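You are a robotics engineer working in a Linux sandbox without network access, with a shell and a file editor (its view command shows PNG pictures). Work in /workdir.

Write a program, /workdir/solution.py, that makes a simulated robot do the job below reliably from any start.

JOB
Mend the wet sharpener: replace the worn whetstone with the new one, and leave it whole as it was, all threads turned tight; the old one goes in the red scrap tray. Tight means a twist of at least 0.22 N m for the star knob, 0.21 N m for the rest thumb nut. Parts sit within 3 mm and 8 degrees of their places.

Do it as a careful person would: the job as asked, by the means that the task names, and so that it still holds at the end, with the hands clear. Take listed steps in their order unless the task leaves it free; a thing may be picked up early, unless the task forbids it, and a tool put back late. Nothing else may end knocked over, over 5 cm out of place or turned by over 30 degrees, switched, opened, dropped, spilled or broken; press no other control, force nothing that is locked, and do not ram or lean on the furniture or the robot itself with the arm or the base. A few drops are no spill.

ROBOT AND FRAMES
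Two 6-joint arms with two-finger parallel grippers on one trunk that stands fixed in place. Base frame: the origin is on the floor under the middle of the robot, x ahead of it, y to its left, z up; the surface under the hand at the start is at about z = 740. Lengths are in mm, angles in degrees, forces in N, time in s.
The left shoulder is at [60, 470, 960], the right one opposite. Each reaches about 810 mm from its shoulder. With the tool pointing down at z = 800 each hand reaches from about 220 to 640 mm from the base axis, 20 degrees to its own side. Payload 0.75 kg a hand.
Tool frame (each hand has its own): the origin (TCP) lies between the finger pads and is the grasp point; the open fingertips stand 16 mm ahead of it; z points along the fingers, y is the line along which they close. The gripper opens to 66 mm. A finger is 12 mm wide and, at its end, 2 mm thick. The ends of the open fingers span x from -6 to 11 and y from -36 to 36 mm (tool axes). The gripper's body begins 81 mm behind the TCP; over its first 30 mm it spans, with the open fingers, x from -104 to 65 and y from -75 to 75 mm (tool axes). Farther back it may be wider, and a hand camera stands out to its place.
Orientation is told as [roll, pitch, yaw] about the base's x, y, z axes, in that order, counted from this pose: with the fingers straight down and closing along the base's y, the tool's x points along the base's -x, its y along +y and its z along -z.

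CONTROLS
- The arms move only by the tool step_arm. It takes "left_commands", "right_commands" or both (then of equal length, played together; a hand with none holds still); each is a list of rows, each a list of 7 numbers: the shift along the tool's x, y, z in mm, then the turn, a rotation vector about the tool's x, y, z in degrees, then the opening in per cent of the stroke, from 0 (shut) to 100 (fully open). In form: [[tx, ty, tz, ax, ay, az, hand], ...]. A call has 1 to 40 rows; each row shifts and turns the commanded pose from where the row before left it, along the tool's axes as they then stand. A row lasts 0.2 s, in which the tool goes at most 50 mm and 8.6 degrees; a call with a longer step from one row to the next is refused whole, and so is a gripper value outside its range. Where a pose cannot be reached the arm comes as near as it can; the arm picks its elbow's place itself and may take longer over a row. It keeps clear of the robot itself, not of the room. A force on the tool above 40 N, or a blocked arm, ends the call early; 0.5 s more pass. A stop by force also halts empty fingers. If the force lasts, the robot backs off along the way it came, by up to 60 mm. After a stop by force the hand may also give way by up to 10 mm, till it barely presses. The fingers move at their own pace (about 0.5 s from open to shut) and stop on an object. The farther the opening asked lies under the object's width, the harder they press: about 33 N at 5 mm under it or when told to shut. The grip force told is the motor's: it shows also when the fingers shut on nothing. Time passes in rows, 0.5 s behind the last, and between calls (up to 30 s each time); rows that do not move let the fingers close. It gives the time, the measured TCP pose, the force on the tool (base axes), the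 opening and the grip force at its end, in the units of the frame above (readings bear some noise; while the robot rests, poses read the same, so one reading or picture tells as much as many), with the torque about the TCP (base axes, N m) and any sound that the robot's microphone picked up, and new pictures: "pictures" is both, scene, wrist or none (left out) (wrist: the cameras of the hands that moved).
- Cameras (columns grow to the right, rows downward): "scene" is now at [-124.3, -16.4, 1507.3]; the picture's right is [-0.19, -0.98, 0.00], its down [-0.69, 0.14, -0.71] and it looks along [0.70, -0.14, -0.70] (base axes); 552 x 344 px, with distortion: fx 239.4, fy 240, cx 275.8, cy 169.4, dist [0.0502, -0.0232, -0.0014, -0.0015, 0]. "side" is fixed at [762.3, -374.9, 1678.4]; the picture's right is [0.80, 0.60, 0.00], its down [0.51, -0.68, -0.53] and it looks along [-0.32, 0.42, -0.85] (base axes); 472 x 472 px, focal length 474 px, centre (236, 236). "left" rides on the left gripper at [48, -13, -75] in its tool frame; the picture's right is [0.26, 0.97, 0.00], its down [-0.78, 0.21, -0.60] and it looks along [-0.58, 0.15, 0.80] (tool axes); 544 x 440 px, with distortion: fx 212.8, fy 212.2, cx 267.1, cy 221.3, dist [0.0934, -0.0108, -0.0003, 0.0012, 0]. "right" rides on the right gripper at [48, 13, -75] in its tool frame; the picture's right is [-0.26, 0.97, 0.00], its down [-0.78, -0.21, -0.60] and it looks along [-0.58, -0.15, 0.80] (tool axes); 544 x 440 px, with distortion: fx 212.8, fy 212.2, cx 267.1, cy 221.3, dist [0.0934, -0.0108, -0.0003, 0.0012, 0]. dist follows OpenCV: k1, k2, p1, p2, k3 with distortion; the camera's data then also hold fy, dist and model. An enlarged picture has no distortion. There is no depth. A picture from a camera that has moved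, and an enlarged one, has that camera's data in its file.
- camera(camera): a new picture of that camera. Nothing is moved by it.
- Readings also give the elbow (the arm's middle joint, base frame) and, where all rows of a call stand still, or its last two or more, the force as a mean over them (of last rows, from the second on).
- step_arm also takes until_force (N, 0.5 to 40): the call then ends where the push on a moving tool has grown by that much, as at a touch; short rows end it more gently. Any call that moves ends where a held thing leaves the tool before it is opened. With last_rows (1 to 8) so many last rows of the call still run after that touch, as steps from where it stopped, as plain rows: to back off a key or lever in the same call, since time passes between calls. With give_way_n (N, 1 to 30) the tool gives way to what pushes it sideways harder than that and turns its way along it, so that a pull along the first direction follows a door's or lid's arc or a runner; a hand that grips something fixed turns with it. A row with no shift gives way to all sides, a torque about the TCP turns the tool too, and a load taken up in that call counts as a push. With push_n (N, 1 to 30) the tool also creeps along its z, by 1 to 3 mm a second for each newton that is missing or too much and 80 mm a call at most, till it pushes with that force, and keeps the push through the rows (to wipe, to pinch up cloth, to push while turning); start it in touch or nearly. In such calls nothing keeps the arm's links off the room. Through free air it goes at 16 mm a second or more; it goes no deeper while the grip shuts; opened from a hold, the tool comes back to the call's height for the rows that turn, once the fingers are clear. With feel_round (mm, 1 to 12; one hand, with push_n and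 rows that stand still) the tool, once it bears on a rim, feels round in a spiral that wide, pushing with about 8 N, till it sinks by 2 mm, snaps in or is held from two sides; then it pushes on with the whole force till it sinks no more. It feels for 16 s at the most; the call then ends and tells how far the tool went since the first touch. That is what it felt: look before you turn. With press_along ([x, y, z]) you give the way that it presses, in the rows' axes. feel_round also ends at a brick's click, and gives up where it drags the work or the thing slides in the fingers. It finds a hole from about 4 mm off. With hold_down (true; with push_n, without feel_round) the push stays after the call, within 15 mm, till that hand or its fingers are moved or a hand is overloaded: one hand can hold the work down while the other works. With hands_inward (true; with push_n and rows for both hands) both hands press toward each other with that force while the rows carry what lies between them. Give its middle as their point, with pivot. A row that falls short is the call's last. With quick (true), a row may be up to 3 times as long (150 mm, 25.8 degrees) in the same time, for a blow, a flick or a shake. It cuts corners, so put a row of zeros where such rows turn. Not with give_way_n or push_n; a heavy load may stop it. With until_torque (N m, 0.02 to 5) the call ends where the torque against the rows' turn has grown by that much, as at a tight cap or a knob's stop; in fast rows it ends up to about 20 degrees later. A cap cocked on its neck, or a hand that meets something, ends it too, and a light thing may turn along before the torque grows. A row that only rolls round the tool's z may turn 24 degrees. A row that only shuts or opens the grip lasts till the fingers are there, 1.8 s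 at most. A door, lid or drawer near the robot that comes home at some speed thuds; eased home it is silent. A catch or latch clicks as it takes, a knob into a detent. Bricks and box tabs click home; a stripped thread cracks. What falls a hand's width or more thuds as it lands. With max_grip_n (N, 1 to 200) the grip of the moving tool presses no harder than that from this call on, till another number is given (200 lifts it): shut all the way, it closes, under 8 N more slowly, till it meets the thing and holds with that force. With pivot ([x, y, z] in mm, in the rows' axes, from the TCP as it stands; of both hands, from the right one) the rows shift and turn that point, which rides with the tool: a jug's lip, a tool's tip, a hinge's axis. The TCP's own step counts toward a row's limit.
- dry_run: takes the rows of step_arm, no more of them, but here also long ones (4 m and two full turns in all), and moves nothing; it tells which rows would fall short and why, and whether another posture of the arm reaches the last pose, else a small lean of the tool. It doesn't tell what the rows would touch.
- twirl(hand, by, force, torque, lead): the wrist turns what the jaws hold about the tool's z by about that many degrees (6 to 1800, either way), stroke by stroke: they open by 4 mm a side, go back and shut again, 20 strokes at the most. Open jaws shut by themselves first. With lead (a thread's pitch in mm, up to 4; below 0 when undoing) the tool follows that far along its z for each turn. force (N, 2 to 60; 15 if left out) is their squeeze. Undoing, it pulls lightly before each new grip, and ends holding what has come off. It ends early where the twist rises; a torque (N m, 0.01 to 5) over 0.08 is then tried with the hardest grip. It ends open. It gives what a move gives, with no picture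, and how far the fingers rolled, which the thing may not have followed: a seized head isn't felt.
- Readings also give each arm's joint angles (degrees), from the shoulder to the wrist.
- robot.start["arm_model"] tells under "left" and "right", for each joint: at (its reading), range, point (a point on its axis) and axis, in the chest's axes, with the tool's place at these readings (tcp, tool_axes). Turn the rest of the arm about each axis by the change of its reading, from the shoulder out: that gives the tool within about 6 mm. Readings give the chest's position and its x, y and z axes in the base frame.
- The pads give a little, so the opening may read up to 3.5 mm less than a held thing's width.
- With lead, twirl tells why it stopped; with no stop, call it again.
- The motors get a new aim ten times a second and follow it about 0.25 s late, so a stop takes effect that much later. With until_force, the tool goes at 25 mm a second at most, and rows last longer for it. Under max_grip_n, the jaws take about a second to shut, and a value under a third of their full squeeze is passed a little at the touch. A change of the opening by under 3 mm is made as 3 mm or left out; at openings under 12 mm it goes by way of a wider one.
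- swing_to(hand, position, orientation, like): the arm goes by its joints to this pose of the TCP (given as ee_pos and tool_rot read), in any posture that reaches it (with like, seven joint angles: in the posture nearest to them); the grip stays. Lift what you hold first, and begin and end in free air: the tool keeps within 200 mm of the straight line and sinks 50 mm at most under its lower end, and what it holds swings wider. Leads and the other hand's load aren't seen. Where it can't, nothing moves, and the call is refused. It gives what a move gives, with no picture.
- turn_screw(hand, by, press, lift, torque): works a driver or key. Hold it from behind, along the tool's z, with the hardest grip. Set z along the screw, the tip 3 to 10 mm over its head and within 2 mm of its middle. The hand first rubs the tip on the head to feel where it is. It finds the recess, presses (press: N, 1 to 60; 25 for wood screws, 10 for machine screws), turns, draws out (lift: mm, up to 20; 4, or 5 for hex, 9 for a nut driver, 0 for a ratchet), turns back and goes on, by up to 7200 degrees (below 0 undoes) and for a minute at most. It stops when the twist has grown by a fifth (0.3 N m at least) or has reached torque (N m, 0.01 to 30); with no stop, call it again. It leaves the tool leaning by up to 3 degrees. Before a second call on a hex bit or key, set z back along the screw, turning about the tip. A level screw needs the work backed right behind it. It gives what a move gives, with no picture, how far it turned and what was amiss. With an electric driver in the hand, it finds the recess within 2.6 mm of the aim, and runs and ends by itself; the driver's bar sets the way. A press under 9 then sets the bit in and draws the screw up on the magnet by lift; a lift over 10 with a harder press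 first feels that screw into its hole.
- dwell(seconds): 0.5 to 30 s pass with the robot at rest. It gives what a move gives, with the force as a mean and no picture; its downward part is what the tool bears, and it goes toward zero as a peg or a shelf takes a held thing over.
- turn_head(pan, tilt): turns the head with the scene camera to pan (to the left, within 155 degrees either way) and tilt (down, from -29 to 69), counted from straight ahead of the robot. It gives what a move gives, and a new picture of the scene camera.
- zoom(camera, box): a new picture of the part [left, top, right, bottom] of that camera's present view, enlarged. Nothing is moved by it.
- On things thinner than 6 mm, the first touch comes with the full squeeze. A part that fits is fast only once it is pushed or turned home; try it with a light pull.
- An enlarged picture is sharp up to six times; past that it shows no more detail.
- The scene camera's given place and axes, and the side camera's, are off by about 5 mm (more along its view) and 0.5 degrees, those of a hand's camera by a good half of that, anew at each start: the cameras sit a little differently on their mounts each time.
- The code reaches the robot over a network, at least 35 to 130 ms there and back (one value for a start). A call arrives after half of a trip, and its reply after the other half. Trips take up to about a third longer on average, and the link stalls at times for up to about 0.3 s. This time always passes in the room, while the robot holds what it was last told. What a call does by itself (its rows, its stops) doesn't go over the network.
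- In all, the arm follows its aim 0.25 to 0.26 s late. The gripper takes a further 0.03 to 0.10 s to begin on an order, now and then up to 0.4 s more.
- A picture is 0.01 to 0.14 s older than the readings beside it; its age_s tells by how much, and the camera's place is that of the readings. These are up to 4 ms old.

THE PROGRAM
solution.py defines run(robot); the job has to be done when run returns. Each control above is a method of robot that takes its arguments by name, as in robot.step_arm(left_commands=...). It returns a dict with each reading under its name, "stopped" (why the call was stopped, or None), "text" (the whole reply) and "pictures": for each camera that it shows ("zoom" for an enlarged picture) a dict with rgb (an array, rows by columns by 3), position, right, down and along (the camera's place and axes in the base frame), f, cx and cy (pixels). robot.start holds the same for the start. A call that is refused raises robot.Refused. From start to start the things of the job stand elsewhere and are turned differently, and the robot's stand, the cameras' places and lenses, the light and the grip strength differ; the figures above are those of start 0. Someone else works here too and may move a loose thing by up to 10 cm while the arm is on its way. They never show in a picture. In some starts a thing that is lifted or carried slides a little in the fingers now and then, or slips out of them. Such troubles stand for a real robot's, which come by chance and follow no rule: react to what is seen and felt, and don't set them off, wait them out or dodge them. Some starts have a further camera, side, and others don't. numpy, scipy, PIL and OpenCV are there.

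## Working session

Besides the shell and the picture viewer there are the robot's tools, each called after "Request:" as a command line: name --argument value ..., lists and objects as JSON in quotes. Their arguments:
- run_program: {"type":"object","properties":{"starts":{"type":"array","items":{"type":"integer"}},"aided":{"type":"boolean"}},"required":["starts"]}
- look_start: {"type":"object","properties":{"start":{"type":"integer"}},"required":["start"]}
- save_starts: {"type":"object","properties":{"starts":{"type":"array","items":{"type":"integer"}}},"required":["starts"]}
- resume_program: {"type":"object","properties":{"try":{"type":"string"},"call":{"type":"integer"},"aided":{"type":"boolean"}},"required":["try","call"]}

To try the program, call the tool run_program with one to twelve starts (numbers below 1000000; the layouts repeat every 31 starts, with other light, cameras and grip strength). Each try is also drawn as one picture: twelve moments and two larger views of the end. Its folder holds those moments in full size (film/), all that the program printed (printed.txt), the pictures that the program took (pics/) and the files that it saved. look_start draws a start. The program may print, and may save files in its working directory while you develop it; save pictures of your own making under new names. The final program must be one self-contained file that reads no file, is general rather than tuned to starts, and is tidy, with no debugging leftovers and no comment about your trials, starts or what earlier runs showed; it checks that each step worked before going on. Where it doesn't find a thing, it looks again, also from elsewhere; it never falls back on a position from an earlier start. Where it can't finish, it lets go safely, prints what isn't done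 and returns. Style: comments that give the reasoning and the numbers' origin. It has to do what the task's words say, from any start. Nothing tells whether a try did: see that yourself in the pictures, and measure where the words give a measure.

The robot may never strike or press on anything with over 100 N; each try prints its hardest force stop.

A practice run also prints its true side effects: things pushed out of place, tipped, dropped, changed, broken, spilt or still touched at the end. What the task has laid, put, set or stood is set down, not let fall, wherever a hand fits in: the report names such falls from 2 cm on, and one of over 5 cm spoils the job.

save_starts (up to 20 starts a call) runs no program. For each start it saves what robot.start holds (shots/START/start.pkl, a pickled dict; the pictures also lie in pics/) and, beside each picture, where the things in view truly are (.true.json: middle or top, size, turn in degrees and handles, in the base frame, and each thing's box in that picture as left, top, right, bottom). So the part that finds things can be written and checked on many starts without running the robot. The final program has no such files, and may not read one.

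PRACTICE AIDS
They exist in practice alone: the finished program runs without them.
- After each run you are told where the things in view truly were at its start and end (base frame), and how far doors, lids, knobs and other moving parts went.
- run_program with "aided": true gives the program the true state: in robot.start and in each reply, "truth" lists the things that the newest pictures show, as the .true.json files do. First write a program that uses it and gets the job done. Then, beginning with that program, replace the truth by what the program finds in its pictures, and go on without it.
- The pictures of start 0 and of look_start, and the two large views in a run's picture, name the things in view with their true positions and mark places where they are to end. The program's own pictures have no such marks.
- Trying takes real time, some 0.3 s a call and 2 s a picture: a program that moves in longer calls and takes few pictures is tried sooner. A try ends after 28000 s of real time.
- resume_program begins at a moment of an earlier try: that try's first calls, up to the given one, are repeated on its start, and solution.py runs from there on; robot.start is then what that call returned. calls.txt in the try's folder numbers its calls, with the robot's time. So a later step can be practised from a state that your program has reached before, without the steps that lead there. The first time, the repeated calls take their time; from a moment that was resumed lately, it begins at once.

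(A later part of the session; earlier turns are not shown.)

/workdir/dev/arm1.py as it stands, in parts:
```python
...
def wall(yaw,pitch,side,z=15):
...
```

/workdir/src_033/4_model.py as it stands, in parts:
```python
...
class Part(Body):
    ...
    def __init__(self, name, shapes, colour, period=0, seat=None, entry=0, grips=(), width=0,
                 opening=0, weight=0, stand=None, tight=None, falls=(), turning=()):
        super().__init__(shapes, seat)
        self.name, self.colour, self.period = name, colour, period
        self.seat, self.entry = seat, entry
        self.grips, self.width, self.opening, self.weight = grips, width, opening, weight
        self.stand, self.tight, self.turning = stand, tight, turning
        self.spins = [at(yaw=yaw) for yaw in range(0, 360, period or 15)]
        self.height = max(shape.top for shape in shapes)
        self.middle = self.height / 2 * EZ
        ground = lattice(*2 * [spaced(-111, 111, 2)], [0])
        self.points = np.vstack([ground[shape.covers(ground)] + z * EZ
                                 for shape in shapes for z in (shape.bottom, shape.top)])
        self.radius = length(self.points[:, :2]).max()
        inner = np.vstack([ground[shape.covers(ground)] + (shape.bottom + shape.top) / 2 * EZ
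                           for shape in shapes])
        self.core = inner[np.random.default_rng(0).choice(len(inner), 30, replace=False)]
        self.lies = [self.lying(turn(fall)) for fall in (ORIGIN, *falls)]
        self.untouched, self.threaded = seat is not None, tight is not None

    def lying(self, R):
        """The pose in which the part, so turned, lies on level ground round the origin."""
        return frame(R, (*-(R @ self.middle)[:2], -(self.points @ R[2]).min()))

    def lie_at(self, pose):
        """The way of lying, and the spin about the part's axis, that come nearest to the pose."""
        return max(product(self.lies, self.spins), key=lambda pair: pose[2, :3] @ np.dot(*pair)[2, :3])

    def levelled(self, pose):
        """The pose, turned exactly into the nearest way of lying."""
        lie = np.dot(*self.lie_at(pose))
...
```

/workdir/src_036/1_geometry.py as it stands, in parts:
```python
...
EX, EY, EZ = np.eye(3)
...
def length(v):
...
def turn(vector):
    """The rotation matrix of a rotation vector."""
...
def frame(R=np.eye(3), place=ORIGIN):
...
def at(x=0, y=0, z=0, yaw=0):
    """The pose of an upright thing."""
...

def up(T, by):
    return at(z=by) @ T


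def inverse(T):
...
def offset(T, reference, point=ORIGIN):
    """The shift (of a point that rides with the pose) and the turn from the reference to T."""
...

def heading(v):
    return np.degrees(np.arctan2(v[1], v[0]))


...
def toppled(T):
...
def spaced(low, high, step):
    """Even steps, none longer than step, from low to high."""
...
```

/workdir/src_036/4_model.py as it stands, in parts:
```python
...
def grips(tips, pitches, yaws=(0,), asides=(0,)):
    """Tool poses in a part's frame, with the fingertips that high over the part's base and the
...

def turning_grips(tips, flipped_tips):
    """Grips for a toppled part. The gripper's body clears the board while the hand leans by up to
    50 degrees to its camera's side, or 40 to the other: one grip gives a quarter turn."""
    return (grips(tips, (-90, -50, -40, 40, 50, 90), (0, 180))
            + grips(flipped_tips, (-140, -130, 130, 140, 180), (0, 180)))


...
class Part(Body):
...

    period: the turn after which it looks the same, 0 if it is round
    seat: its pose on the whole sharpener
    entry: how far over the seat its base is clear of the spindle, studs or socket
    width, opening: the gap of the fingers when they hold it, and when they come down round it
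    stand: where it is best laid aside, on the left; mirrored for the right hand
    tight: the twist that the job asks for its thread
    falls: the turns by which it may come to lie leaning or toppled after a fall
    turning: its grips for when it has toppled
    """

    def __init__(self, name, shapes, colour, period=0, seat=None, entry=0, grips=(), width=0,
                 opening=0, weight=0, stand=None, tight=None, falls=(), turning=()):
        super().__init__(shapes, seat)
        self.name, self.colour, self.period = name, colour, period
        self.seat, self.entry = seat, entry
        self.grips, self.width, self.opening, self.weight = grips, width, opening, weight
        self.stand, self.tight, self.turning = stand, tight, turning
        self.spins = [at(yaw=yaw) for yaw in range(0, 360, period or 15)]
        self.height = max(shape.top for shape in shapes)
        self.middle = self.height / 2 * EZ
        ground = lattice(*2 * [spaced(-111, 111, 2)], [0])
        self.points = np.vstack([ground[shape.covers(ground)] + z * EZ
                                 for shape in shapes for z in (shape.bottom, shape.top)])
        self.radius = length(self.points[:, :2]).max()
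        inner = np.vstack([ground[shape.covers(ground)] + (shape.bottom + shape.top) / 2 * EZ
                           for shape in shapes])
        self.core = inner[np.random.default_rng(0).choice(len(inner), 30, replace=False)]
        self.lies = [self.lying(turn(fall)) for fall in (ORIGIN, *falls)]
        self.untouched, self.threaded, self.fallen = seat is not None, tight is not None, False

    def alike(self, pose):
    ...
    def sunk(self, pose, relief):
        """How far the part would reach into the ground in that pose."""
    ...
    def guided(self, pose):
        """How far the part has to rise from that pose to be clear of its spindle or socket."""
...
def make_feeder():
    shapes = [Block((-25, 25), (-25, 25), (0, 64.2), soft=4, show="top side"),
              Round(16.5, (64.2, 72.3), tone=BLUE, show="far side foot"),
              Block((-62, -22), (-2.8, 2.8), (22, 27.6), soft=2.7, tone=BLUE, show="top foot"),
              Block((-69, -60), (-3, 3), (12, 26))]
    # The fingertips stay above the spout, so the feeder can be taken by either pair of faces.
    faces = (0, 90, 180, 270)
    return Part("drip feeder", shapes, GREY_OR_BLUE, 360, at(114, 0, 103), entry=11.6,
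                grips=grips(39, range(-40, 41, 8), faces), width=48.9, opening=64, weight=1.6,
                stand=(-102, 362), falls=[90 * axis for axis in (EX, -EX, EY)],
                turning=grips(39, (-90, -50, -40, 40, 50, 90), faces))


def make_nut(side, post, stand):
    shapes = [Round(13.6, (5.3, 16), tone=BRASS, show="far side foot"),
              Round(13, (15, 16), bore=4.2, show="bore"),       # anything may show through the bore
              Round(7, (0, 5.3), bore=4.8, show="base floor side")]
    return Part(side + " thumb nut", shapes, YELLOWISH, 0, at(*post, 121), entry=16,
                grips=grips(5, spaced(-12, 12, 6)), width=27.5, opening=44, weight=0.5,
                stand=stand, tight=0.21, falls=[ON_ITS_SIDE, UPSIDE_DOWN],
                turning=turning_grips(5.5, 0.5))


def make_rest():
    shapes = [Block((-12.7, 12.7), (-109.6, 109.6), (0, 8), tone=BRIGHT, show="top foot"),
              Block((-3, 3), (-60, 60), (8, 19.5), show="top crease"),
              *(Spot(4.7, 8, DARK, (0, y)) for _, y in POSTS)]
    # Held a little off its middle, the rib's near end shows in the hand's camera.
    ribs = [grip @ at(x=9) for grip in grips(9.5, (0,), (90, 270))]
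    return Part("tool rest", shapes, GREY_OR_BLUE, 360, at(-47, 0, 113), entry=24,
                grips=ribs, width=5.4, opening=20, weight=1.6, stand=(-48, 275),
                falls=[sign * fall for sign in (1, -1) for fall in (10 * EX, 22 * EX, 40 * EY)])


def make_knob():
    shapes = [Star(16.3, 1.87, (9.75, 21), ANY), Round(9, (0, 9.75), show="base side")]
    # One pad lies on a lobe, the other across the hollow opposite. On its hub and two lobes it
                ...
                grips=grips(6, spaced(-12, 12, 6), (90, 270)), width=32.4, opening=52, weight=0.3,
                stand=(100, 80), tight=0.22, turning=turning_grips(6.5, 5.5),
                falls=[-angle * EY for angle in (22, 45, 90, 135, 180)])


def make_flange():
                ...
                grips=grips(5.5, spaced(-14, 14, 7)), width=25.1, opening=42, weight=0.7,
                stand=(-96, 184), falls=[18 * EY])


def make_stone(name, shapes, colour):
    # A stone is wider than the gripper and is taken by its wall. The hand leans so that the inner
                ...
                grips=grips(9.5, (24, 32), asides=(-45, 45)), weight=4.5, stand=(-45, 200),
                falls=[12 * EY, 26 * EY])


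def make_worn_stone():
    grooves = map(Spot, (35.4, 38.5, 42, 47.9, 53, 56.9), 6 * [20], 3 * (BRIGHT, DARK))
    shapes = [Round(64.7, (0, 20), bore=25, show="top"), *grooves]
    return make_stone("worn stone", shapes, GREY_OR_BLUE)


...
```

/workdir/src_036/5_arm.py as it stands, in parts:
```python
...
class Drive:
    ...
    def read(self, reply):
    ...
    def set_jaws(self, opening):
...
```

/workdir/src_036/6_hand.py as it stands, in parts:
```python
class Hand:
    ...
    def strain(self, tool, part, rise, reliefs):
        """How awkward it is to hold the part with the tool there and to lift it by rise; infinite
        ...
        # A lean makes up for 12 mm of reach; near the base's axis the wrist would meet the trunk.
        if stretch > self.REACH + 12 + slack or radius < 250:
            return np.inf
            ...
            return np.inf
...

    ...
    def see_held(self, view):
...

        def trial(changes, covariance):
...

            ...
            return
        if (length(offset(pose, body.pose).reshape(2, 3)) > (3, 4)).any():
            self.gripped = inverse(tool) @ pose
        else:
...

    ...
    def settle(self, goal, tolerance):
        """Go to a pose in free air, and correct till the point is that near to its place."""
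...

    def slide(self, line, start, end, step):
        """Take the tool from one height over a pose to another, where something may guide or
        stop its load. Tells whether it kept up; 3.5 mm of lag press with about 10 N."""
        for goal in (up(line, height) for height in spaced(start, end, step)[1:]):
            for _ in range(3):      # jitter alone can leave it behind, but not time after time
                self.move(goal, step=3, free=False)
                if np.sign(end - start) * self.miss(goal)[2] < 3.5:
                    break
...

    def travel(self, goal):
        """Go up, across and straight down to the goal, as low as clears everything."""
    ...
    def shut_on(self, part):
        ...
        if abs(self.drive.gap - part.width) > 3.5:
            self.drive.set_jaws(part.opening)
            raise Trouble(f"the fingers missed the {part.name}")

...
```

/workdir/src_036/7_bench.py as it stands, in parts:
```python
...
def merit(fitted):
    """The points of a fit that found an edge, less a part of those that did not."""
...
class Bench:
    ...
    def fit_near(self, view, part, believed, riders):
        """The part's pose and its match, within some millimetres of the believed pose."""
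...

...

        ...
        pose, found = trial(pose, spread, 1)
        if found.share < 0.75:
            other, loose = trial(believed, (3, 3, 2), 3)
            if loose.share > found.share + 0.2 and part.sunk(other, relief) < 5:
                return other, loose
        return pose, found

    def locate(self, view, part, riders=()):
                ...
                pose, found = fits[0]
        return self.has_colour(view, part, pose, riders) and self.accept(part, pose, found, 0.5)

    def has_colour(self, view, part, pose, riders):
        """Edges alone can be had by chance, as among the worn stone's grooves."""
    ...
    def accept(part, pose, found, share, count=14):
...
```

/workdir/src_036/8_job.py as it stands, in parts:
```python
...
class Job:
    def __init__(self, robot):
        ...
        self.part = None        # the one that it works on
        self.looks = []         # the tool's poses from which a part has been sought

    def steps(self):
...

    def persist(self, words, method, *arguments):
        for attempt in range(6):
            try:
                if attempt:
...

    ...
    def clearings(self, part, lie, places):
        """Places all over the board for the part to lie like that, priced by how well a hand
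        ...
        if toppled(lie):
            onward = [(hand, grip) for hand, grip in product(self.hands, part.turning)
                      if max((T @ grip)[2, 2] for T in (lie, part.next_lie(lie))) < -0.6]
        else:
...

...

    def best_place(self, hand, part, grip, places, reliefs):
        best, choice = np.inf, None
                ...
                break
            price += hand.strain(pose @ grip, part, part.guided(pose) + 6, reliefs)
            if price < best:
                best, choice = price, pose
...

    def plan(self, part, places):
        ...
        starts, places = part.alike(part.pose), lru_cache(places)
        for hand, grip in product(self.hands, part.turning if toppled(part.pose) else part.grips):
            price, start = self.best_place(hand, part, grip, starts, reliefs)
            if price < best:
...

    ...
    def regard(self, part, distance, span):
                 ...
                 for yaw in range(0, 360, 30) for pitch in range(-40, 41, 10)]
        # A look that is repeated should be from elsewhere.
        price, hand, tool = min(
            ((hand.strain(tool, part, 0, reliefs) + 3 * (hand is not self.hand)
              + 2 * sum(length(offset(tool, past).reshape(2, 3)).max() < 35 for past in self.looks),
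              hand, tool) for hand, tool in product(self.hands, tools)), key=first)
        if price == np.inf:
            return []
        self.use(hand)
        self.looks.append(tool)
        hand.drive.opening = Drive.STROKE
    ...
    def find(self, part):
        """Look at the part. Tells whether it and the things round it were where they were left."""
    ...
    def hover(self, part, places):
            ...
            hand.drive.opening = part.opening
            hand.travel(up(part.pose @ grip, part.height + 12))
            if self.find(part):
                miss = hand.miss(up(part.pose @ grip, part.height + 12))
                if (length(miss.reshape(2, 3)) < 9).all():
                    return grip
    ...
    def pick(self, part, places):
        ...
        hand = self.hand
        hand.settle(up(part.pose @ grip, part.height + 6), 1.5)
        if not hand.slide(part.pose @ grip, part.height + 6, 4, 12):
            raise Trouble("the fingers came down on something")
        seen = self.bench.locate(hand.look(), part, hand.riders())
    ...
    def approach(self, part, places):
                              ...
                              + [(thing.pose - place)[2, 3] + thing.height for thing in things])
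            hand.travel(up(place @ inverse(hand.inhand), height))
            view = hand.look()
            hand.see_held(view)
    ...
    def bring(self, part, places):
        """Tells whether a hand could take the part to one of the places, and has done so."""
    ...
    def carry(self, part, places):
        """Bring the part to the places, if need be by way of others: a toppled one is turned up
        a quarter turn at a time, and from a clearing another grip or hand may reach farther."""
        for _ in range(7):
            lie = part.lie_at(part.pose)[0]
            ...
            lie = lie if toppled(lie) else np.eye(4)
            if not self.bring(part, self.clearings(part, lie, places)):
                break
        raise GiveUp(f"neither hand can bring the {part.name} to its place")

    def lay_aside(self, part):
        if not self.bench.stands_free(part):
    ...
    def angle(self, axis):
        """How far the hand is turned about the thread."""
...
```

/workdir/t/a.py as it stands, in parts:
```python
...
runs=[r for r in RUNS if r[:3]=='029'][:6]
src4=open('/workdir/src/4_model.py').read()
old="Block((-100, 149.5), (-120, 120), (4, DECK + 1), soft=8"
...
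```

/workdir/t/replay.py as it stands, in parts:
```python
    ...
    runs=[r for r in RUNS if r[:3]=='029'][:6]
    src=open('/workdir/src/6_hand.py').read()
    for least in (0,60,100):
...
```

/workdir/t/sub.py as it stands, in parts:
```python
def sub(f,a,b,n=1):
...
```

```bash
cd /workdir; cat t/common.py; echo -----; cat t/loc.py; echo -----; cat t/srch2.py; echo -----; cat t/unreach.py; echo ----; cat t/turnplan.py; echo ----; cat t/clear.py; cat t/sub.py; ls runs | tail -30
```

```text
import sys,pickle,json,time,glob,os
sys.dont_write_bytecode=True
exec(''.join(open(f).read() for f in sorted(glob.glob('/workdir/'+os.environ.get('SRC','src')+'/[1-8]_*.py'))))
from PIL import Image,ImageDraw
np.set_printoptions(precision=2,suppress=True,linewidth=200)
def draw(rgb,view,bodies,others=(),zoom=2,col=(255,0,255),im=None):
    if im is None: im=cv2.resize(rgb,None,fx=zoom,fy=zoom,interpolation=cv2.INTER_CUBIC)
    o=Outline(view,bodies,list(others),spacing=3)
    for u,t in zip(o.pixels,o.tones):
        q=np.round((u+.5)*zoom-.5).astype(int); im[max(q[1],0):q[1]+max(1,int(zoom)//2+1),max(q[0],0):q[0]+max(1,int(zoom)//2+1)]=col if t.any() else (0,255,255)
    return im
def sheet(ims,cols,out='/workdir/v/a.png',labels=None):
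    w=max(i.shape[1] for i in ims);h=max(i.shape[0] for i in ims); W=Image.new('RGB',(w*cols,h*((len(ims)+cols-1)//cols)))
    for k,i in enumerate(ims):
        i=Image.fromarray(i)
        if labels: ImageDraw.Draw(i).text((4,4),str(labels[k]),fill=(255,255,0))
        W.paste(i,(k%cols*w,k//cols*h))
    W.save(out)
def start(n):
    s=pickle.load(open(f'/workdir/shots/{n}/start.pkl','rb')); T=json.load(open(f'/workdir/shots/{n}/pics/000_side.true.json'))['things']
    c=[t for t in T if t['name']=='stone flange'][0]['centre']; return s,np.array([c[0],c[1],752.])
class Fake:
    Refused=KeyError
    def __init__(s,start): s.start=start
def load(run):
    L=pickle.load(open(f'/workdir/runs/{run}/log.pkl','rb'))
    if run=='030_start37': L=[e for e in L if e['call']<787]
    for e in L: e['pic']['rgb']=cv2.imdecode(e['pic']['rgb'],1)
    return L
def scene_of(e):
    """bench, view and riders as they were at a log entry"""
    b=Bench(None)
    for p in b.parts: p.pose,p.untouched=e['parts'][p.name]
    v=View(e['pic']); v.pose=e['pose']; P={p.name:p for p in b.parts}; riders=[]
    if 'tool' in e:
        riders=[fingers(e['gap']).moved(e['tool'])]
        if e['held']: riders.append(Body(P[e['held']].shapes,e['tool']@e.get('inhand2',e['inhand'])))
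    return b,v,P,riders
def job_at(run,step):
    s=pickle.load(open(f'/workdir/runs/{run}/ck{step}.pkl','rb')); job=Job(Fake(s['start'])); b=job.bench
    b.__dict__.update(s['bench']); b.scene=View.__new__(View); b.scene.__dict__.update(s['scene'])
    for p,(pose,u) in zip(b.parts,s['parts']): p.pose,p.untouched=pose,u
    for h,(a,d) in zip(job.hands,s['hands']): h.__dict__.update(a); h.drive.__dict__.update(d)
    job.hand=None if s['hand'] is None else job.hands[s['hand']]; return job
-----
# offline locate / see_held against truth on logged looks.  loc.py [name filter] runs...
exec(open('/workdir/t/inhand.py').read().split("if __name__")[0])
from collections import defaultdict
def cases(runs,filt):
    for run in runs:
        for e in load(run):
            if e['kind']!='look' or not e['truth']: continue
            for name in dict.fromkeys(s[0] for s in e.get('seen',[])):
                if filt in name: yield run,e,name
def evaluate(runs,filt,verbose=True,cache={}):
    key=(tuple(runs),filt)
    if key not in cache: cache[key]=list(cases(runs,filt))
    R=defaultdict(list); rng=np.random.default_rng(1)
    for run,e,name in cache[key]:
        b,v,Q,riders=scene_of(e); p=Q[name]
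        if e['held']: continue
        c,t=truth(e,p,p.pose)
        if c is None or t['tilt']>3: continue
        d=c-apply(p.pose,centre(p))
        if length(d)>12: continue
        p.pose=upright(at(*(d+rng.normal(0,1,3)))@p.pose)
        if p.period==72: p.pose=at(*p.pose[:3,3],t['yaw']+90-90+rng.normal(0,5))
        kind=name.replace('left ','').replace('right ','')+(' seat' if p.guided(p.pose) else ' stand')
        got=[]; old=Bench.accept
        def acc(part,pose,found,*a): got.append(found); return old(part,pose,found,*a)
        b.accept=acc; ok=b.locate(v,p,riders); err=apply(p.pose,centre(p))-c
        R[kind].append((*(err@e['tool'][:3,:3]),ok,got[-1].share,tilt(p.pose)))
        if verbose and (not ok or length(err)>2.3): print('   ',run,e['call'],name,ok,[(round(g.share,2),int(g.count)) for g in got],err.round(1))
    for k,r in sorted(R.items()):
        r=np.array(r,float); g=r[r[:,3]>0]
        print(f"{k:20s} n {len(r):3d} fail {len(r)-len(g)} mean {g[:,:3].mean(0)} sd {g[:,:3].std(0)} max {np.abs(g[:,:3]).max(0).round(1)} share min {r[:,4].min():.2f} med {np.median(r[:,4]):.2f} tilt {g[:,5].max():.1f}")
RUNS=[os.path.basename(r) for r in sorted(glob.glob('/workdir/runs/02[789]_*')+glob.glob('/workdir/runs/0[3-9]?_*'))]
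if __name__=='__main__': evaluate(sys.argv[2:] or RUNS,sys.argv[1])
-----
# srch2.py RUN part kind:call ...
exec(open('/workdir/t/inhand.py').read().split("if __name__")[0])
run=sys.argv[1]; L={e['call']:e for e in load(run)}
for it in sys.argv[3:]:
    kind,call=it.split(':'); e=L[int(call)]; b,v,Q,riders=scene_of(e); p=Q[sys.argv[2]]
    tc,t=truth(e,p,p.pose)
    if kind in 'LR': c=np.array([20,-220 if kind=='R' else 220,0.]); span=(180,230)
    elif kind=='c': c=tc+(3,-4,0); span=(20,20)
    else: c=apply(p.pose,p.middle); c[2]=b.relief(p,6).under(c[None])[0]+p.middle[2]; span=(110,110)
    t0=time.time(); fits=b.candidates(v,p,c,span,riders)
    print(run,it,'true',tc.round(),t['tilt'],'centre',c.round(),f'cpu {time.time()-t0:.0f}',*[f"({merit((q,g)):.0f} {g.share:.2f} t{np.degrees(np.arccos(np.clip(q[2,2],-1,1))):.0f} e{length(apply(q,centre(p))-tc):.0f})" for q,g in fits[:5]],flush=True)
-----
# share of fallen poses that no grip reaches
exec(open('/workdir/t/common.py').read())
rng=np.random.default_rng(0); name=sys.argv[1]; res=[]
extra=dict(nut=(5.5,.5),knob=(6.5,5.5),feeder=(39,39))[name]
for k in range(int(sys.argv[2])):
    run=rng.choice(['031_start53','031_start55','031_start57','031_start58','031_start60','031_start61','031_start62']); job=job_at(run,{'nut':6,'knob':10,'feeder':5}[name]+rng.integers(0,2)); b=job.bench
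    b.fixtures.append(Body([BATTENS],at(85,275))); p={'nut':b.nuts[0],'knob':b.knob,'feeder':b.feeder}[name]; p.untouched=p.threaded=False
    lie=p.lies[rng.integers(1,len(p.lies))]
    while True:
        f=list(b.free_poses(p,np.array([[rng.uniform(-110,150),rng.uniform(-300,300),0]]),[at(yaw=rng.uniform(0,360))@lie],1))
        if f: break
    p.pose=f[0]; R=job.reliefs(p); starts=[(0,p.pose@s) for s in p.spins]
    def ok(G): return any(job.best_place(h,p,g,starts,R)[0]<np.inf for h in job.hands for g in G)
    yaws=(0,180) if name!='feeder' else (0,90,180,270)
    a=ok(p.turning if toppled(p.pose) else p.grips)
    more=grips(extra[0],range(-90,91,10),yaws)+grips(extra[1],[*range(-180,-99,10),*range(100,180,10)],yaws)
    c=a or ok(more); 
    if not a:
        R0=R; R=[Relief([LEAFLET],0)]*2; d=ok(more); print(run[-2:],p.pose[:3,3].round(),p.pose[:3,2].round(1),'more',c,'free air',d,flush=True)
    res.append((a,c))
print(name,np.mean(res,0))
----
# plans for toppled parts
exec(open('/workdir/t/common.py').read())
rng=np.random.default_rng(int(sys.argv[2]))
for k in range(int(sys.argv[3])):
    run=rng.choice(['031_start53','031_start55','031_start57','031_start58','031_start60','031_start61','031_start62']); job=job_at(run,{'nut':6,'knob':10,'feeder':6}[sys.argv[1]]+rng.integers(0,2)); b=job.bench
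    b.fixtures.append(Body([BATTENS],at(85,275))); p={'nut':b.nuts[0],'knob':b.knob,'feeder':b.feeder}[sys.argv[1]]; p.untouched=p.threaded=False
    lie=p.lies[rng.integers(1,len(p.lies))]
    while True:
        f=list(b.free_poses(p,np.array([[rng.uniform(-110,100),rng.uniform(-370,370),0]]),[at(yaw=rng.uniform(0,360))@lie],1))
        if f: break
    p.pose=f[0]; out=[f'{run} o{(-b.robot_base[:2,3]).round()} at {p.pose[:3,3].round()} axis {p.pose[:3,2].round(1)}']; t0=time.time()
    def bring(part,places):
        c=job.plan(part,places)
        if c is None: out.append('none'); return False
        h,g=c; job.hand=h; a=part.pose@g; g=g@at(*rng.normal(0,.7,3)); h.held=part; h.inhand=inverse(g); pr,place=job.best_place(h,part,g,places(h),job.reliefs(part)); h.held=None
        if place is None: out.append('NOPLACE'); return False
        part.pose=at(*rng.normal(0,1,2))@place; out.append(f"{h.drive.side[0]} {tilt(a):.0f}>{tilt(place@g):.0f} to {place[:3,3].round()} up {place[2,2]:.0f}"); return True
    job.bring=bring
    try: job.carry(p,lambda h:b.stands(p,h.arm.sign))
    except GiveUp: out.append('GIVEUP')
    print(' | '.join(out),'cpu',round(time.time()-t0),flush=True)
----
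# planned chain with clearances
exec(open('/workdir/t/common.py').read())
rng=np.random.default_rng(int(sys.argv[2]) if len(sys.argv)>2 else 0); s0,_=start(0)
def room(b,part,tool,pose):
    pts=apply(tool,hand_points(part.opening)); lat=0
    for m in range(0,17,2):
        if b.relief(part,m).clearance(pts)<0: break
        lat=m
    return f"{lat}/{b.relief(part,9).clearance(apply(tool,GRIPPER)):.0f}"
def chain(o):
    job=Job(Fake(s0)); job.hand=job.hands[1]; b=job.bench; b.robot_base=frame(place=-o); b.new.pose=at(85,275,12); b.tray.pose=at(*(70,-275)+rng.normal(0,1,2)); b.fixtures.append(Body([BATTENS],at(85,275))); out=[]
    def carry(part,places):
        c=job.plan(part,places)
        if c is None: out.append(f'({part.name}: relay)'); return False
        h,g=c; job.hand=h; r0=room(b,part,part.pose@g,part.pose); g=g@at(*rng.normal(0,.7,3)); h.held=part; h.inhand=inverse(g); pr,place=job.best_place(h,part,g,places(h),job.reliefs(part)); h.held=None
        if place is None: out.append(f'{part.name}: NOPLACE'); return False
        s=max(length(h.wrist(up(part.pose@g,part.guided(part.pose)+6))),length(h.wrist(up(place@g,part.guided(place)+6))))
        out.append(f"{part.name.split()[-1][:5]} {h.drive.side[0]} {'' if part.guided(place) else str(place[:2,3].round().astype(int).tolist())+str(round(heading(place[:,0])) if part.period==360 else '')} {r0} {room(b,part,place@g,place)}"+(f' s{s:.0f}' if s>594 else ''))
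        part.pose=at(*rng.normal(0,1.3,2))@place; part.untouched=False; return True
    def both(p,pl):
        if not carry(p,pl) and not (carry(p,job.clearings(p,np.eye(4),pl)) and carry(p,pl)): out.append('FAIL '+p.name)
    for p in b.in_the_way:
        if p.tight: p.pose=up(p.seat,LOOSE)
        both(p,job.stands(p))
    both(b.worn,lambda h:[(0,up(b.tray.pose,4)@s) for s in b.worn.spins]); out.append('\n      ')
    for p in [b.new,*b.in_the_way[::-1]]:
        both(p,lambda h:[(0,up(p.seat,LOOSE if p.tight else 0)@s) for s in p.spins]); p.pose=p.seat
    return out
ALL=[(415,50),(465,-100),(415,0),(415,100),(415,-150),(465,-150),(365,50),(465,-50),(365,-100),(365,-50),(415,-100)]
for xy in eval(sys.argv[1]):
    print(xy,' | '.join(chain(np.array([*xy,752.])+rng.normal(0,3,3))),flush=True)
def sub(f,a,b,n=1):
    import glob
    f=glob.glob(f'/workdir/src/{f}_*.py')[0] if isinstance(f,int) else f
    s=open(f).read(); assert s.count(a)>=1,(f,a); assert n!=1 or s.count(a)==1,('many',f,a); open(f,'w').write(s.replace(a,b))
033_start84
033_start85
033_start86
033_start87
033_start88
034_start100
034_start101
034_start102
034_start103
034_start105
034_start106
034_start107
034_start111
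034_start112
034_start114
034_start115
034_start116
035_start106
036_start120
036_start121
036_start122
036_start123
036_start124
036_start125
036_start126
036_start127
036_start128
036_start132
036_start133
036_start136
```

```bash
cd /workdir; cat > t/e1.py <<'EOF'
exec(open('/workdir/t/sub.py').read())
# ---- geometry
sub(1,'''def up(T, by):
    return at(z=by) @ T
''','''def up(T, by, way=EZ):
    return frame(place=by * way) @ T
''')
sub(1,'''def heading(v):''','''def apart(T, reference, shift, angle):
    """Whether the poses differ by more than that shift or that angle."""
    return (length(offset(T, reference).reshape(2, 3)) > (shift, angle)).any()


def heading(v):''')
# ---- model
sub(4,'''def turning_grips(tips, flipped_tips):
    """Grips for a toppled part. The gripper's body clears the board while the hand leans by up to
    50 degrees to its camera's side, or 40 to the other: one grip gives a quarter turn."""
    return (grips(tips, (-90, -50, -40, 40, 50, 90), (0, 180))
            + grips(flipped_tips, (-140, -130, 130, 140, 180), (0, 180)))
''','''def grips_all_round(tips, flipped_tips, yaws=(0,)):
    """Grips for a part that may lie any way up. The gripper's body clears the board while the hand
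    leans by up to 50 degrees to its camera's side, or 40 to the other: a quarter turn in all."""
    return grips(tips, range(-90, 91, 10), yaws) + grips(flipped_tips, range(100, 261, 10), yaws)
''')
sub(4,'''    turning: its grips for when it has toppled
''','''    spare: its grips for when it has toppled, or lies where it is cramped
''')
sub(4,"falls=(), turning=()):","falls=(), spare=()):")
sub(4,'''        self.grips, self.width, self.opening, self.weight = grips, width, opening, weight
        self.stand, self.tight, self.turning = stand, tight, turning
''','''        self.grips, self.spare, self.width, self.room = grips, spare, width, opening - width
        self.weight, self.stand, self.tight = weight, stand, tight
''')
sub(4,'''        self.untouched, self.threaded, self.fallen = seat is not None, tight is not None, False
''','''        self.untouched, self.threaded = seat is not None, tight is not None
        self.fallen = self.cramped = False

    @property
    def opening(self):
        return self.width + self.room / (2 if self.cramped else 1)

    @property
    def way(self):
        """Whence the fingers come. One of them has to find a stone's bore, however that leans."""
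        return self.pose[:3, 2] if self.radius > self.room + self.width > 40 else EZ
''')
sub(4,"turning=grips(39, (-90, -50, -40, 40, 50, 90), faces))","spare=grips(39, range(-90, 91, 10), faces))")
sub(4,"turning=turning_grips(5.5, 0.5))","spare=grips_all_round(5.5, 0.5))")
sub(4,'''    ribs = [grip @ at(x=9) for grip in grips(9.5, (0,), (90, 270))]
''','''    ribs, spare = ([grip @ at(x=9) for grip in grips(tips, pitches, (90, 270))]
                   for tips, pitches in ((9.5, (0,)), (10.5, range(-30, 31, 10))))
''')
sub(4,"grips=ribs, width=5.4, opening=20, weight=1.6, stand=(-48, 275),","grips=ribs, spare=spare, width=5.4, opening=20, weight=1.6, stand=(-48, 275),")
sub(4,"stand=(100, 80), tight=0.22, turning=turning_grips(6.5, 5.5),","stand=(78, 95), tight=0.22, spare=grips_all_round(6.5, 5.5, range(0, 72, 18)),")
sub(4,"stand=(-96, 184), falls=[18 * EY])","stand=(-96, 184), falls=[18 * EY], spare=grips(6.5, range(-40, 41, 10)))")
sub(4,'''                falls=[12 * EY, 26 * EY])''','''                falls=[angle * EY for angle in (12, 26, 40, 55, 70)],
                spare=grips(9.5, range(-40, 41, 8), asides=(45,)))''')
# ---- hand
sub(6,"radius < 250:","radius < 265:")
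sub(6,"if (length(offset(pose, body.pose).reshape(2, 3)) > (3, 4)).any():","if apart(pose, body.pose, 3, 4):")
sub(6,'''    def slide(self, line, start, end, step):
''','''    def slide(self, line, start, end, step, way=EZ):
''')
sub(6,"(up(line, height) for height in spaced(start, end, step)[1:])","(up(line, height, way) for height in spaced(start, end, step)[1:])")
sub(6,"if np.sign(end - start) * self.miss(goal)[2] < 3.5:","if np.sign(end - start) * self.miss(goal)[:3] @ way < 3.5:")
sub(6,'''        self.drive.set_jaws(part.opening)
''','''        self.drive.set_jaws(part.opening)
''',0)
s=open('/workdir/src/6_hand.py').read(); open('/workdir/src/6_hand.py','w').write(s.rstrip('\n')+'\n        part.cramped = False\n')
# ---- bench
sub(7,'''        if found.share < 0.75:
            other, loose = trial(believed, (3, 3, 2), 3)
            if loose.share > found.share + 0.2 and part.sunk(other, relief) < 5:
                return other, loose
''','''        leans = part.fallen and apart(pose, believed, 4, 4)     # so it has been seen before
        if found.share < 0.75 or leans:
            other, loose = trial(believed, (3, 3, 2), 3)
            if loose.share > found.share + (0.03 if leans else 0.2) and part.sunk(other, relief) < 5:
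                return other, loose
''')
sub(7,'''        return self.has_colour(view, part, pose, riders) and self.accept(part, pose, found, 0.5)
''','''        if part is self.feeder:     # only its thin spout tells its four sides apart
            turned = max((self.fit_near(view, part, pose @ at(yaw=yaw), riders)
                          for yaw in (90, 180, 270)), key=merit)
            if merit(turned) > 1.15 * merit((pose, found)):
                pose, found = turned
        return (self.has_colour(view, part, pose, riders)
                and self.accept(part, pose, found, 0.4 if toppled(pose) else 0.5))
''')
# ---- job
sub(8,"        self.looks = []         # the tool's poses from which a part has been sought\n","        self.tried = []         # the tool's poses that this step has used\n")
sub(8,'''    def persist(self, words, method, *arguments):
''','''    def persist(self, words, method, *arguments):
        self.tried = []
''')
sub(8,"product(self.hands, part.turning)\n","product(self.hands, part.spare)\n")
sub(8,'''            price += hand.strain(pose @ grip, part, part.guided(pose) + 6, reliefs)
''','''            price += self.effort(hand, pose @ grip, part, part.guided(pose) + 6, reliefs)
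''')
sub(8,'''    def best_place(self,''','''    def effort(self, hand, tool, *circumstances):
        """The strain, and a price for each time that the pose has been used before: what has to be
        done again had better be done in another way."""
        return (hand.strain(tool, *circumstances)
                + 2.5 * sum(not apart(tool, past, 35, 35) for past in self.tried))

    def best_place(self,''')
sub(8,'''        for hand, grip in product(self.hands, part.turning if toppled(part.pose) else part.grips):
''','''        usual = not (toppled(part.pose) or part.cramped)
        for hand, grip in product(self.hands, part.grips if usual else part.spare):
''')
sub(8,'''        # A look that is repeated should be from elsewhere.
        price, hand, tool = min(
            ((hand.strain(tool, part, 0, reliefs) + 3 * (hand is not self.hand)
              + 2 * sum(length(offset(tool, past).reshape(2, 3)).max() < 35 for past in self.looks),
              hand, tool) for hand, tool in product(self.hands, tools)), key=first)
''','''        price, hand, tool = min(
            ((self.effort(hand, tool, part, 0, reliefs) + 3 * (hand is not self.hand), hand, tool)
             for hand, tool in product(self.hands, tools)), key=first)
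''')
sub(8,"self.looks.append(tool)","self.tried.append(tool)")
sub(8,'''            hand.travel(up(part.pose @ grip, part.height + 12))
            if self.find(part):
                miss = hand.miss(up(part.pose @ grip, part.height + 12))
''','''            self.tried.append(part.pose @ grip)
            hand.travel(up(part.pose @ grip, part.height + 12, part.way))
            if self.find(part):
                miss = hand.miss(up(part.pose @ grip, part.height + 12, part.way))
''')
sub(8,'''        hand.settle(up(part.pose @ grip, part.height + 6), 1.5)
        if not hand.slide(part.pose @ grip, part.height + 6, 4, 12):
''','''        hand.settle(up(part.pose @ grip, part.height + 6, part.way), 1.5)
        if not hand.slide(part.pose @ grip, part.height + 6, 4, 12, part.way):
''')
sub(8,'''            hand.travel(up(place @ inverse(hand.inhand), height))
''','''            self.tried.append(place @ inverse(hand.inhand))
            hand.travel(up(self.tried[-1], height))
''')
sub(8,'''            if not self.bring(part, self.clearings(part, lie, places)):
                break
''','''            if not self.bring(part, self.clearings(part, lie, places)):
                if part.cramped:
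                    break
                part.cramped = True
''')
sub(8,'''        a quarter turn at a time, and from a clearing another grip or hand may reach farther."""
        for _ in range(7):''','''        a quarter turn at a time, and from a clearing another grip or hand may reach farther. As
        a last resort the hand tries every grip, with the fingers less wide."""
        for _ in range(8):''')
EOF
python3 t/e1.py && awk 'length>100{print FILENAME": "FNR}' src/*.py; grep -n "turning" -r src t/*.py dev | head; sed -n 1,40p t/inhand.py
```

```text
src/7_bench.py: 143
t/e1.py:15:sub(4,'''def turning_grips(tips, flipped_tips):
t/e1.py:25:sub(4,'''    turning: its grips for when it has toppled
t/e1.py:28:sub(4,"falls=(), turning=()):","falls=(), spare=()):")
t/e1.py:30:        self.stand, self.tight, self.turning = stand, tight, turning
t/e1.py:47:sub(4,"turning=grips(39, (-90, -50, -40, 40, 50, 90), faces))","spare=grips(39, range(-90, 91, 10), faces))")
t/e1.py:48:sub(4,"turning=turning_grips(5.5, 0.5))","spare=grips_all_round(5.5, 0.5))")
t/e1.py:54:sub(4,"stand=(100, 80), tight=0.22, turning=turning_grips(6.5, 5.5),","stand=(78, 95), tight=0.22, spare=grips_all_round(6.5, 5.5, range(0, 72, 18)),")
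t/e1.py:96:sub(8,"product(self.hands, part.turning)\n","product(self.hands, part.spare)\n")
t/e1.py:107:sub(8,'''        for hand, grip in product(self.hands, part.turning if toppled(part.pose) else part.grips):
t/unreach.py:15:    a=ok(p.turning if toppled(p.pose) else p.grips)
# true place of held parts in the (believed) tool frame against the pose believed at the grip
exec(open('/workdir/t/common.py').read())
NAMES={'drip feeder':'drip feeder','left thumb nut':'rest thumb nut','right thumb nut':'rest thumb nut','tool rest':'tool rest','star knob':'star knob','stone flange':'stone flange','worn stone':'worn whetstone','new stone':'new whetstone','scrap tray':'red scrap tray'}
P={p.name:p for p in Bench(None).parts}
def centre(part): return np.array([-22 if 'feeder' in part.name else 0,0,part.height/2])
def truth(e,part,pose):
    T=[t for t in e['truth'] if t['name']==NAMES[part.name] and 'centre' in t]
    if not T: return None,None
    c=apply(pose,centre(part)); t=min(T,key=lambda t:length(t['centre']-e['origin']-c)); return t['centre']-e['origin'],t
if __name__=='__main__':
  for run in sys.argv[1:]:
    first=None; out=[]
    for e in load(run):
        if not e.get('held'): first=None; continue
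        p=P[e['held']]
        new=first is None
        if new: first=e['inhand']
        c,t=truth(e,p,e['tool']@e['inhand'])
        if c is None: continue
        true=apply(inverse(e['tool']),c); d=true-apply(first,centre(p)); f=apply(e.get('inhand2',e['inhand']),centre(p))-true
        if new: out.append(f"{e['call']} {p.name[:12]:12s} true-grip {d.round(1)} tilt {t['tilt']} fit-true {f.round(1)}")
    print(run); print('  '+'\n  '.join(out))
```

```bash
cd /workdir; cat > t/e2.py <<'EOF'
exec(open('/workdir/t/sub.py').read())
sub(4,'''
    @property
    def way(self):
        """Whence the fingers come. One of them has to find a stone's bore, however that leans."""
        return self.pose[:3, 2] if self.radius > self.room + self.width > 40 else EZ
''','')
sub(4,'''    """

    def __init__(self, name, shapes, colour, period''','''    """

    way = EZ        # the direction from which the fingers come

    def __init__(self, name, shapes, colour, period''')
s=open('/workdir/src/4_model.py').read()
a=s.index('def make_stone('); b=s.index('def make_worn_stone')
s=s[:a]+'''class Stone(Part):
    """A stone is wider than the gripper and is taken by its wall. The hand leans so that the inner
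    finger passes beside the spindle; at more than 32 degrees the stone would droop."""

    def __init__(self, name, shapes, colour):
        usual, spare = (grips(9.5, pitches, asides=(-45, 45))
                        for pitches in ((24, 32), (-32, -24, 16, 24, 32, 40)))
        super().__init__(name, shapes, colour, 0, at(0, 0, 85), entry=6.4, grips=usual, spare=spare,
                         width=39.5, opening=47, weight=4.5, stand=(-45, 200),
                         falls=[angle * EY for angle in (12, 26, 40, 55, 70)])

    @property
    def way(self):
        """The inner finger has to find the bore, however the stone leans."""
        return self.pose[:3, 2]


'''+s[b:]
s=s.replace('make_stone("','Stone("')
open('/workdir/src/4_model.py','w').write(s)
sub(7,'''        leans = part.fallen and apart(pose, believed, 4, 4)     # so it has been seen before
        if found.share < 0.75 or leans:
            other, loose = trial(believed, (3, 3, 2), 3)
            if loose.share > found.share + (0.03 if leans else 0.2) and part.sunk(other, relief) < 5:
''','''        leans = part.fallen and apart(pose, believed, 4, 4)     # on something, as last seen
        if found.share < 0.75 or leans:
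            other, loose = trial(believed, (3, 3, 2), 3)
            lead = 0.03 if leans else 0.2
            if loose.share > found.share + lead and part.sunk(other, relief) < 5:
''')
EOF
python3 t/e2.py; export OMP_NUM_THREADS=1; (time python3 t/clear.py "ALL[:6]" > /tmp/c1.txt) 2>&1 | grep real & python3 t/clear.py "ALL[6:]" > /tmp/c2.txt; wait; cat /tmp/c1.txt /tmp/c2.txt
```

```text
real	0m36.256s
(415, 50) feede l [-102, 362]90 16/48 16/85 | nut l [-98, 270] 16/90 10/32 | nut r [-98, -232] 16/90 16/27 | rest l [-48, 275]0 10/80 16/35 | knob l [78, 95] 16/110 16/60 | flang l [-96, 184] 16/72 10/28 | stone r [70, -276] 16/22 10/55 | 
       | stone l  16/67 16/22 | flang l  10/28 16/70 | knob l  16/59 16/110 | rest l  16/34 10/79 | nut r  16/27 16/89 | nut l  8/30 16/89 | feede l  16/85 16/47
(465, -100) feede r [-102, -362]-90 16/48 16/63 | nut r [-98, -270] 16/79 16/43 | nut r [-98, -232] 16/90 8/28 | rest r [-48, -275]0 10/80 8/35 | knob r [78, -95] 16/109 16/68 | flang r [-96, -184] 16/72 6/27 | stone r [70, -273] 16/22 12/55 | 
       | stone l  16/71 16/15 | flang r  8/28 16/72 | knob r  16/68 16/108 | rest r  10/34 10/79 | nut r  8/27 16/89 | nut r  16/44 16/78 | feede r  16/63 16/48
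(415, 0) feede r [-102, -362]-90 16/18 16/24 | nut l [-98, 270] 16/90 16/71 | nut r [-98, -232] 16/90 10/28 | rest r [-48, -275]0 10/80 8/34 | knob r [78, -95] 16/92 10/71 | flang r [-96, -184] 16/67 10/12 | stone r [69, -275] 16/22 12/54 | 
       | stone l  16/67 16/22 | flang r  10/44 16/67 | knob r  8/72 16/93 | rest r  8/34 10/81 | nut r  8/27 16/91 | nut l  16/90 16/91 | feede r  16/24 16/18
(415, 100) feede l [-102, 362]90 16/66 16/102 | nut l [-98, 270] 16/90 14/31 | nut l [-98, 232] 16/90 10/27 | rest l [-48, 275]0 10/80 16/33 | knob l [78, 95] 16/110 16/58 | flang l [-96, 184] 16/72 8/28 | stone r [70, -276] 16/22 12/56 | 
       | stone l  16/67 16/22 | flang l  10/28 16/72 | knob l  16/59 16/111 | rest l  16/34 10/80 | nut l  10/27 16/91 | nut l  12/30 16/90 | feede l  16/103 16/66
(415, -150) feede r [-102, -362]-90 16/84 16/99 | nut r [-98, -270] 16/90 10/29 | nut r [-98, -232] 16/90 12/27 | rest r [-48, -275]0 10/80 4/35 | knob r [78, -95] 16/110 16/59 | flang r [-96, -184] 16/72 4/27 | stone r [66, -275] 16/22 12/56 | 
       | stone l  16/71 16/15 s604 | flang r  8/28 16/72 | knob r  16/59 16/110 | rest r  4/34 10/80 | nut r  10/27 16/90 | nut r  10/30 16/91 | feede r  16/99 16/83
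(465, -150) feede r [-102, -362]-90 16/66 16/82 | nut r [-98, -270] 16/90 12/30 | nut r [-98, -232] 16/90 10/27 | rest r [-48, -275]0 10/80 8/35 | knob r [78, -95] 16/110 16/60 | flang r [-96, -184] 16/72 8/27 | stone r [70, -274] 16/22 12/55 | 
       | (new stone: relay) | stone l [-66, 240] 16/78 16/24 | stone r  8/9 16/22 | flang r  8/28 16/72 | knob r  16/59 16/110 | rest r  8/34 8/79 | nut r  10/27 16/90 | nut r  10/30 16/90 | feede r  16/81 16/66
(365, 50) feede l [-102, 362]90 16/48 16/85 | nut l [-98, 270] 16/90 10/32 | nut r [-98, -232] 16/90 16/27 | rest l [-48, 275]0 10/80 16/35 | knob l [78, 95] 16/110 16/60 | flang l [-96, 184] 16/72 10/28 | stone r [70, -276] 14/22 10/55 | 
       | stone l  16/67 16/22 | flang l  10/28 16/70 | knob l  16/59 16/110 | rest l  16/34 10/79 | nut r  16/27 16/89 | nut l  8/30 16/89 | feede l  16/85 16/47
(465, -50) feede r [-102, -362]-90 16/18 16/25 | nut l [-98, 270] 16/90 16/69 | nut r [-98, -232] 16/90 10/28 | rest r [-48, -275]0 10/80 8/35 | knob r [78, -95] 16/92 6/72 | flang r [-96, -184] 16/67 10/12 | stone r [70, -273] 16/22 12/55 | 
       | stone l  16/78 16/22 | flang r  12/44 16/67 | knob r  16/78 16/109 | rest r  10/34 10/79 | nut r  10/27 16/89 | nut l  16/90 16/90 | feede r  16/24 16/18
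(365, -100) feede r [-102, -362]90 16/120 16/81 | nut l [-98, 270] 16/90 16/91 | nut r [-98, -232] 16/90 10/28 | rest r [-48, -275]0 10/80 8/34 | knob r [78, -95] 16/110 16/58 | flang r [-96, -184] 16/72 4/27 | stone r [69, -275] 16/22 12/54 | 
       | stone l  16/67 16/22 | flang r  8/28 16/72 | knob r  16/59 16/111 | rest r  8/34 10/81 | nut r  8/27 16/91 | nut l  16/90 16/91 | feede r  16/79 16/121
(365, -50) feede r [-102, -362]-90 16/48 16/62 | nut l [-98, 270] 16/90 16/103 | nut r [-98, -232] 16/90 10/27 | rest r [-48, -275]0 10/80 8/33 | knob r [78, -95] 16/110 16/58 | flang r [-96, -184] 16/72 4/28 | stone r [70, -276] 16/22 12/56 | 
       | stone l  16/67 14/22 | flang r  12/5 16/72 | knob r  16/59 16/111 | rest r  8/34 10/80 | nut r  10/27 16/91 | nut l  16/102 16/90 | feede r  16/63 16/48
(415, -100) feede r [-102, -362]-90 16/66 16/82 | nut r [-98, -270] 16/90 10/29 | nut r [-98, -232] 16/90 12/27 | rest r [-48, -275]0 10/80 4/35 | knob r [78, -95] 16/110 16/59 | flang r [-96, -184] 16/72 4/27 | stone r [66, -275] 16/22 12/56 | 
       | stone l  16/78 16/21 | flang r  8/28 16/72 | knob r  16/59 16/110 | rest r  4/34 10/80 | nut r  10/27 16/90 | nut r  10/30 16/91 | feede r  16/81 16/66
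```

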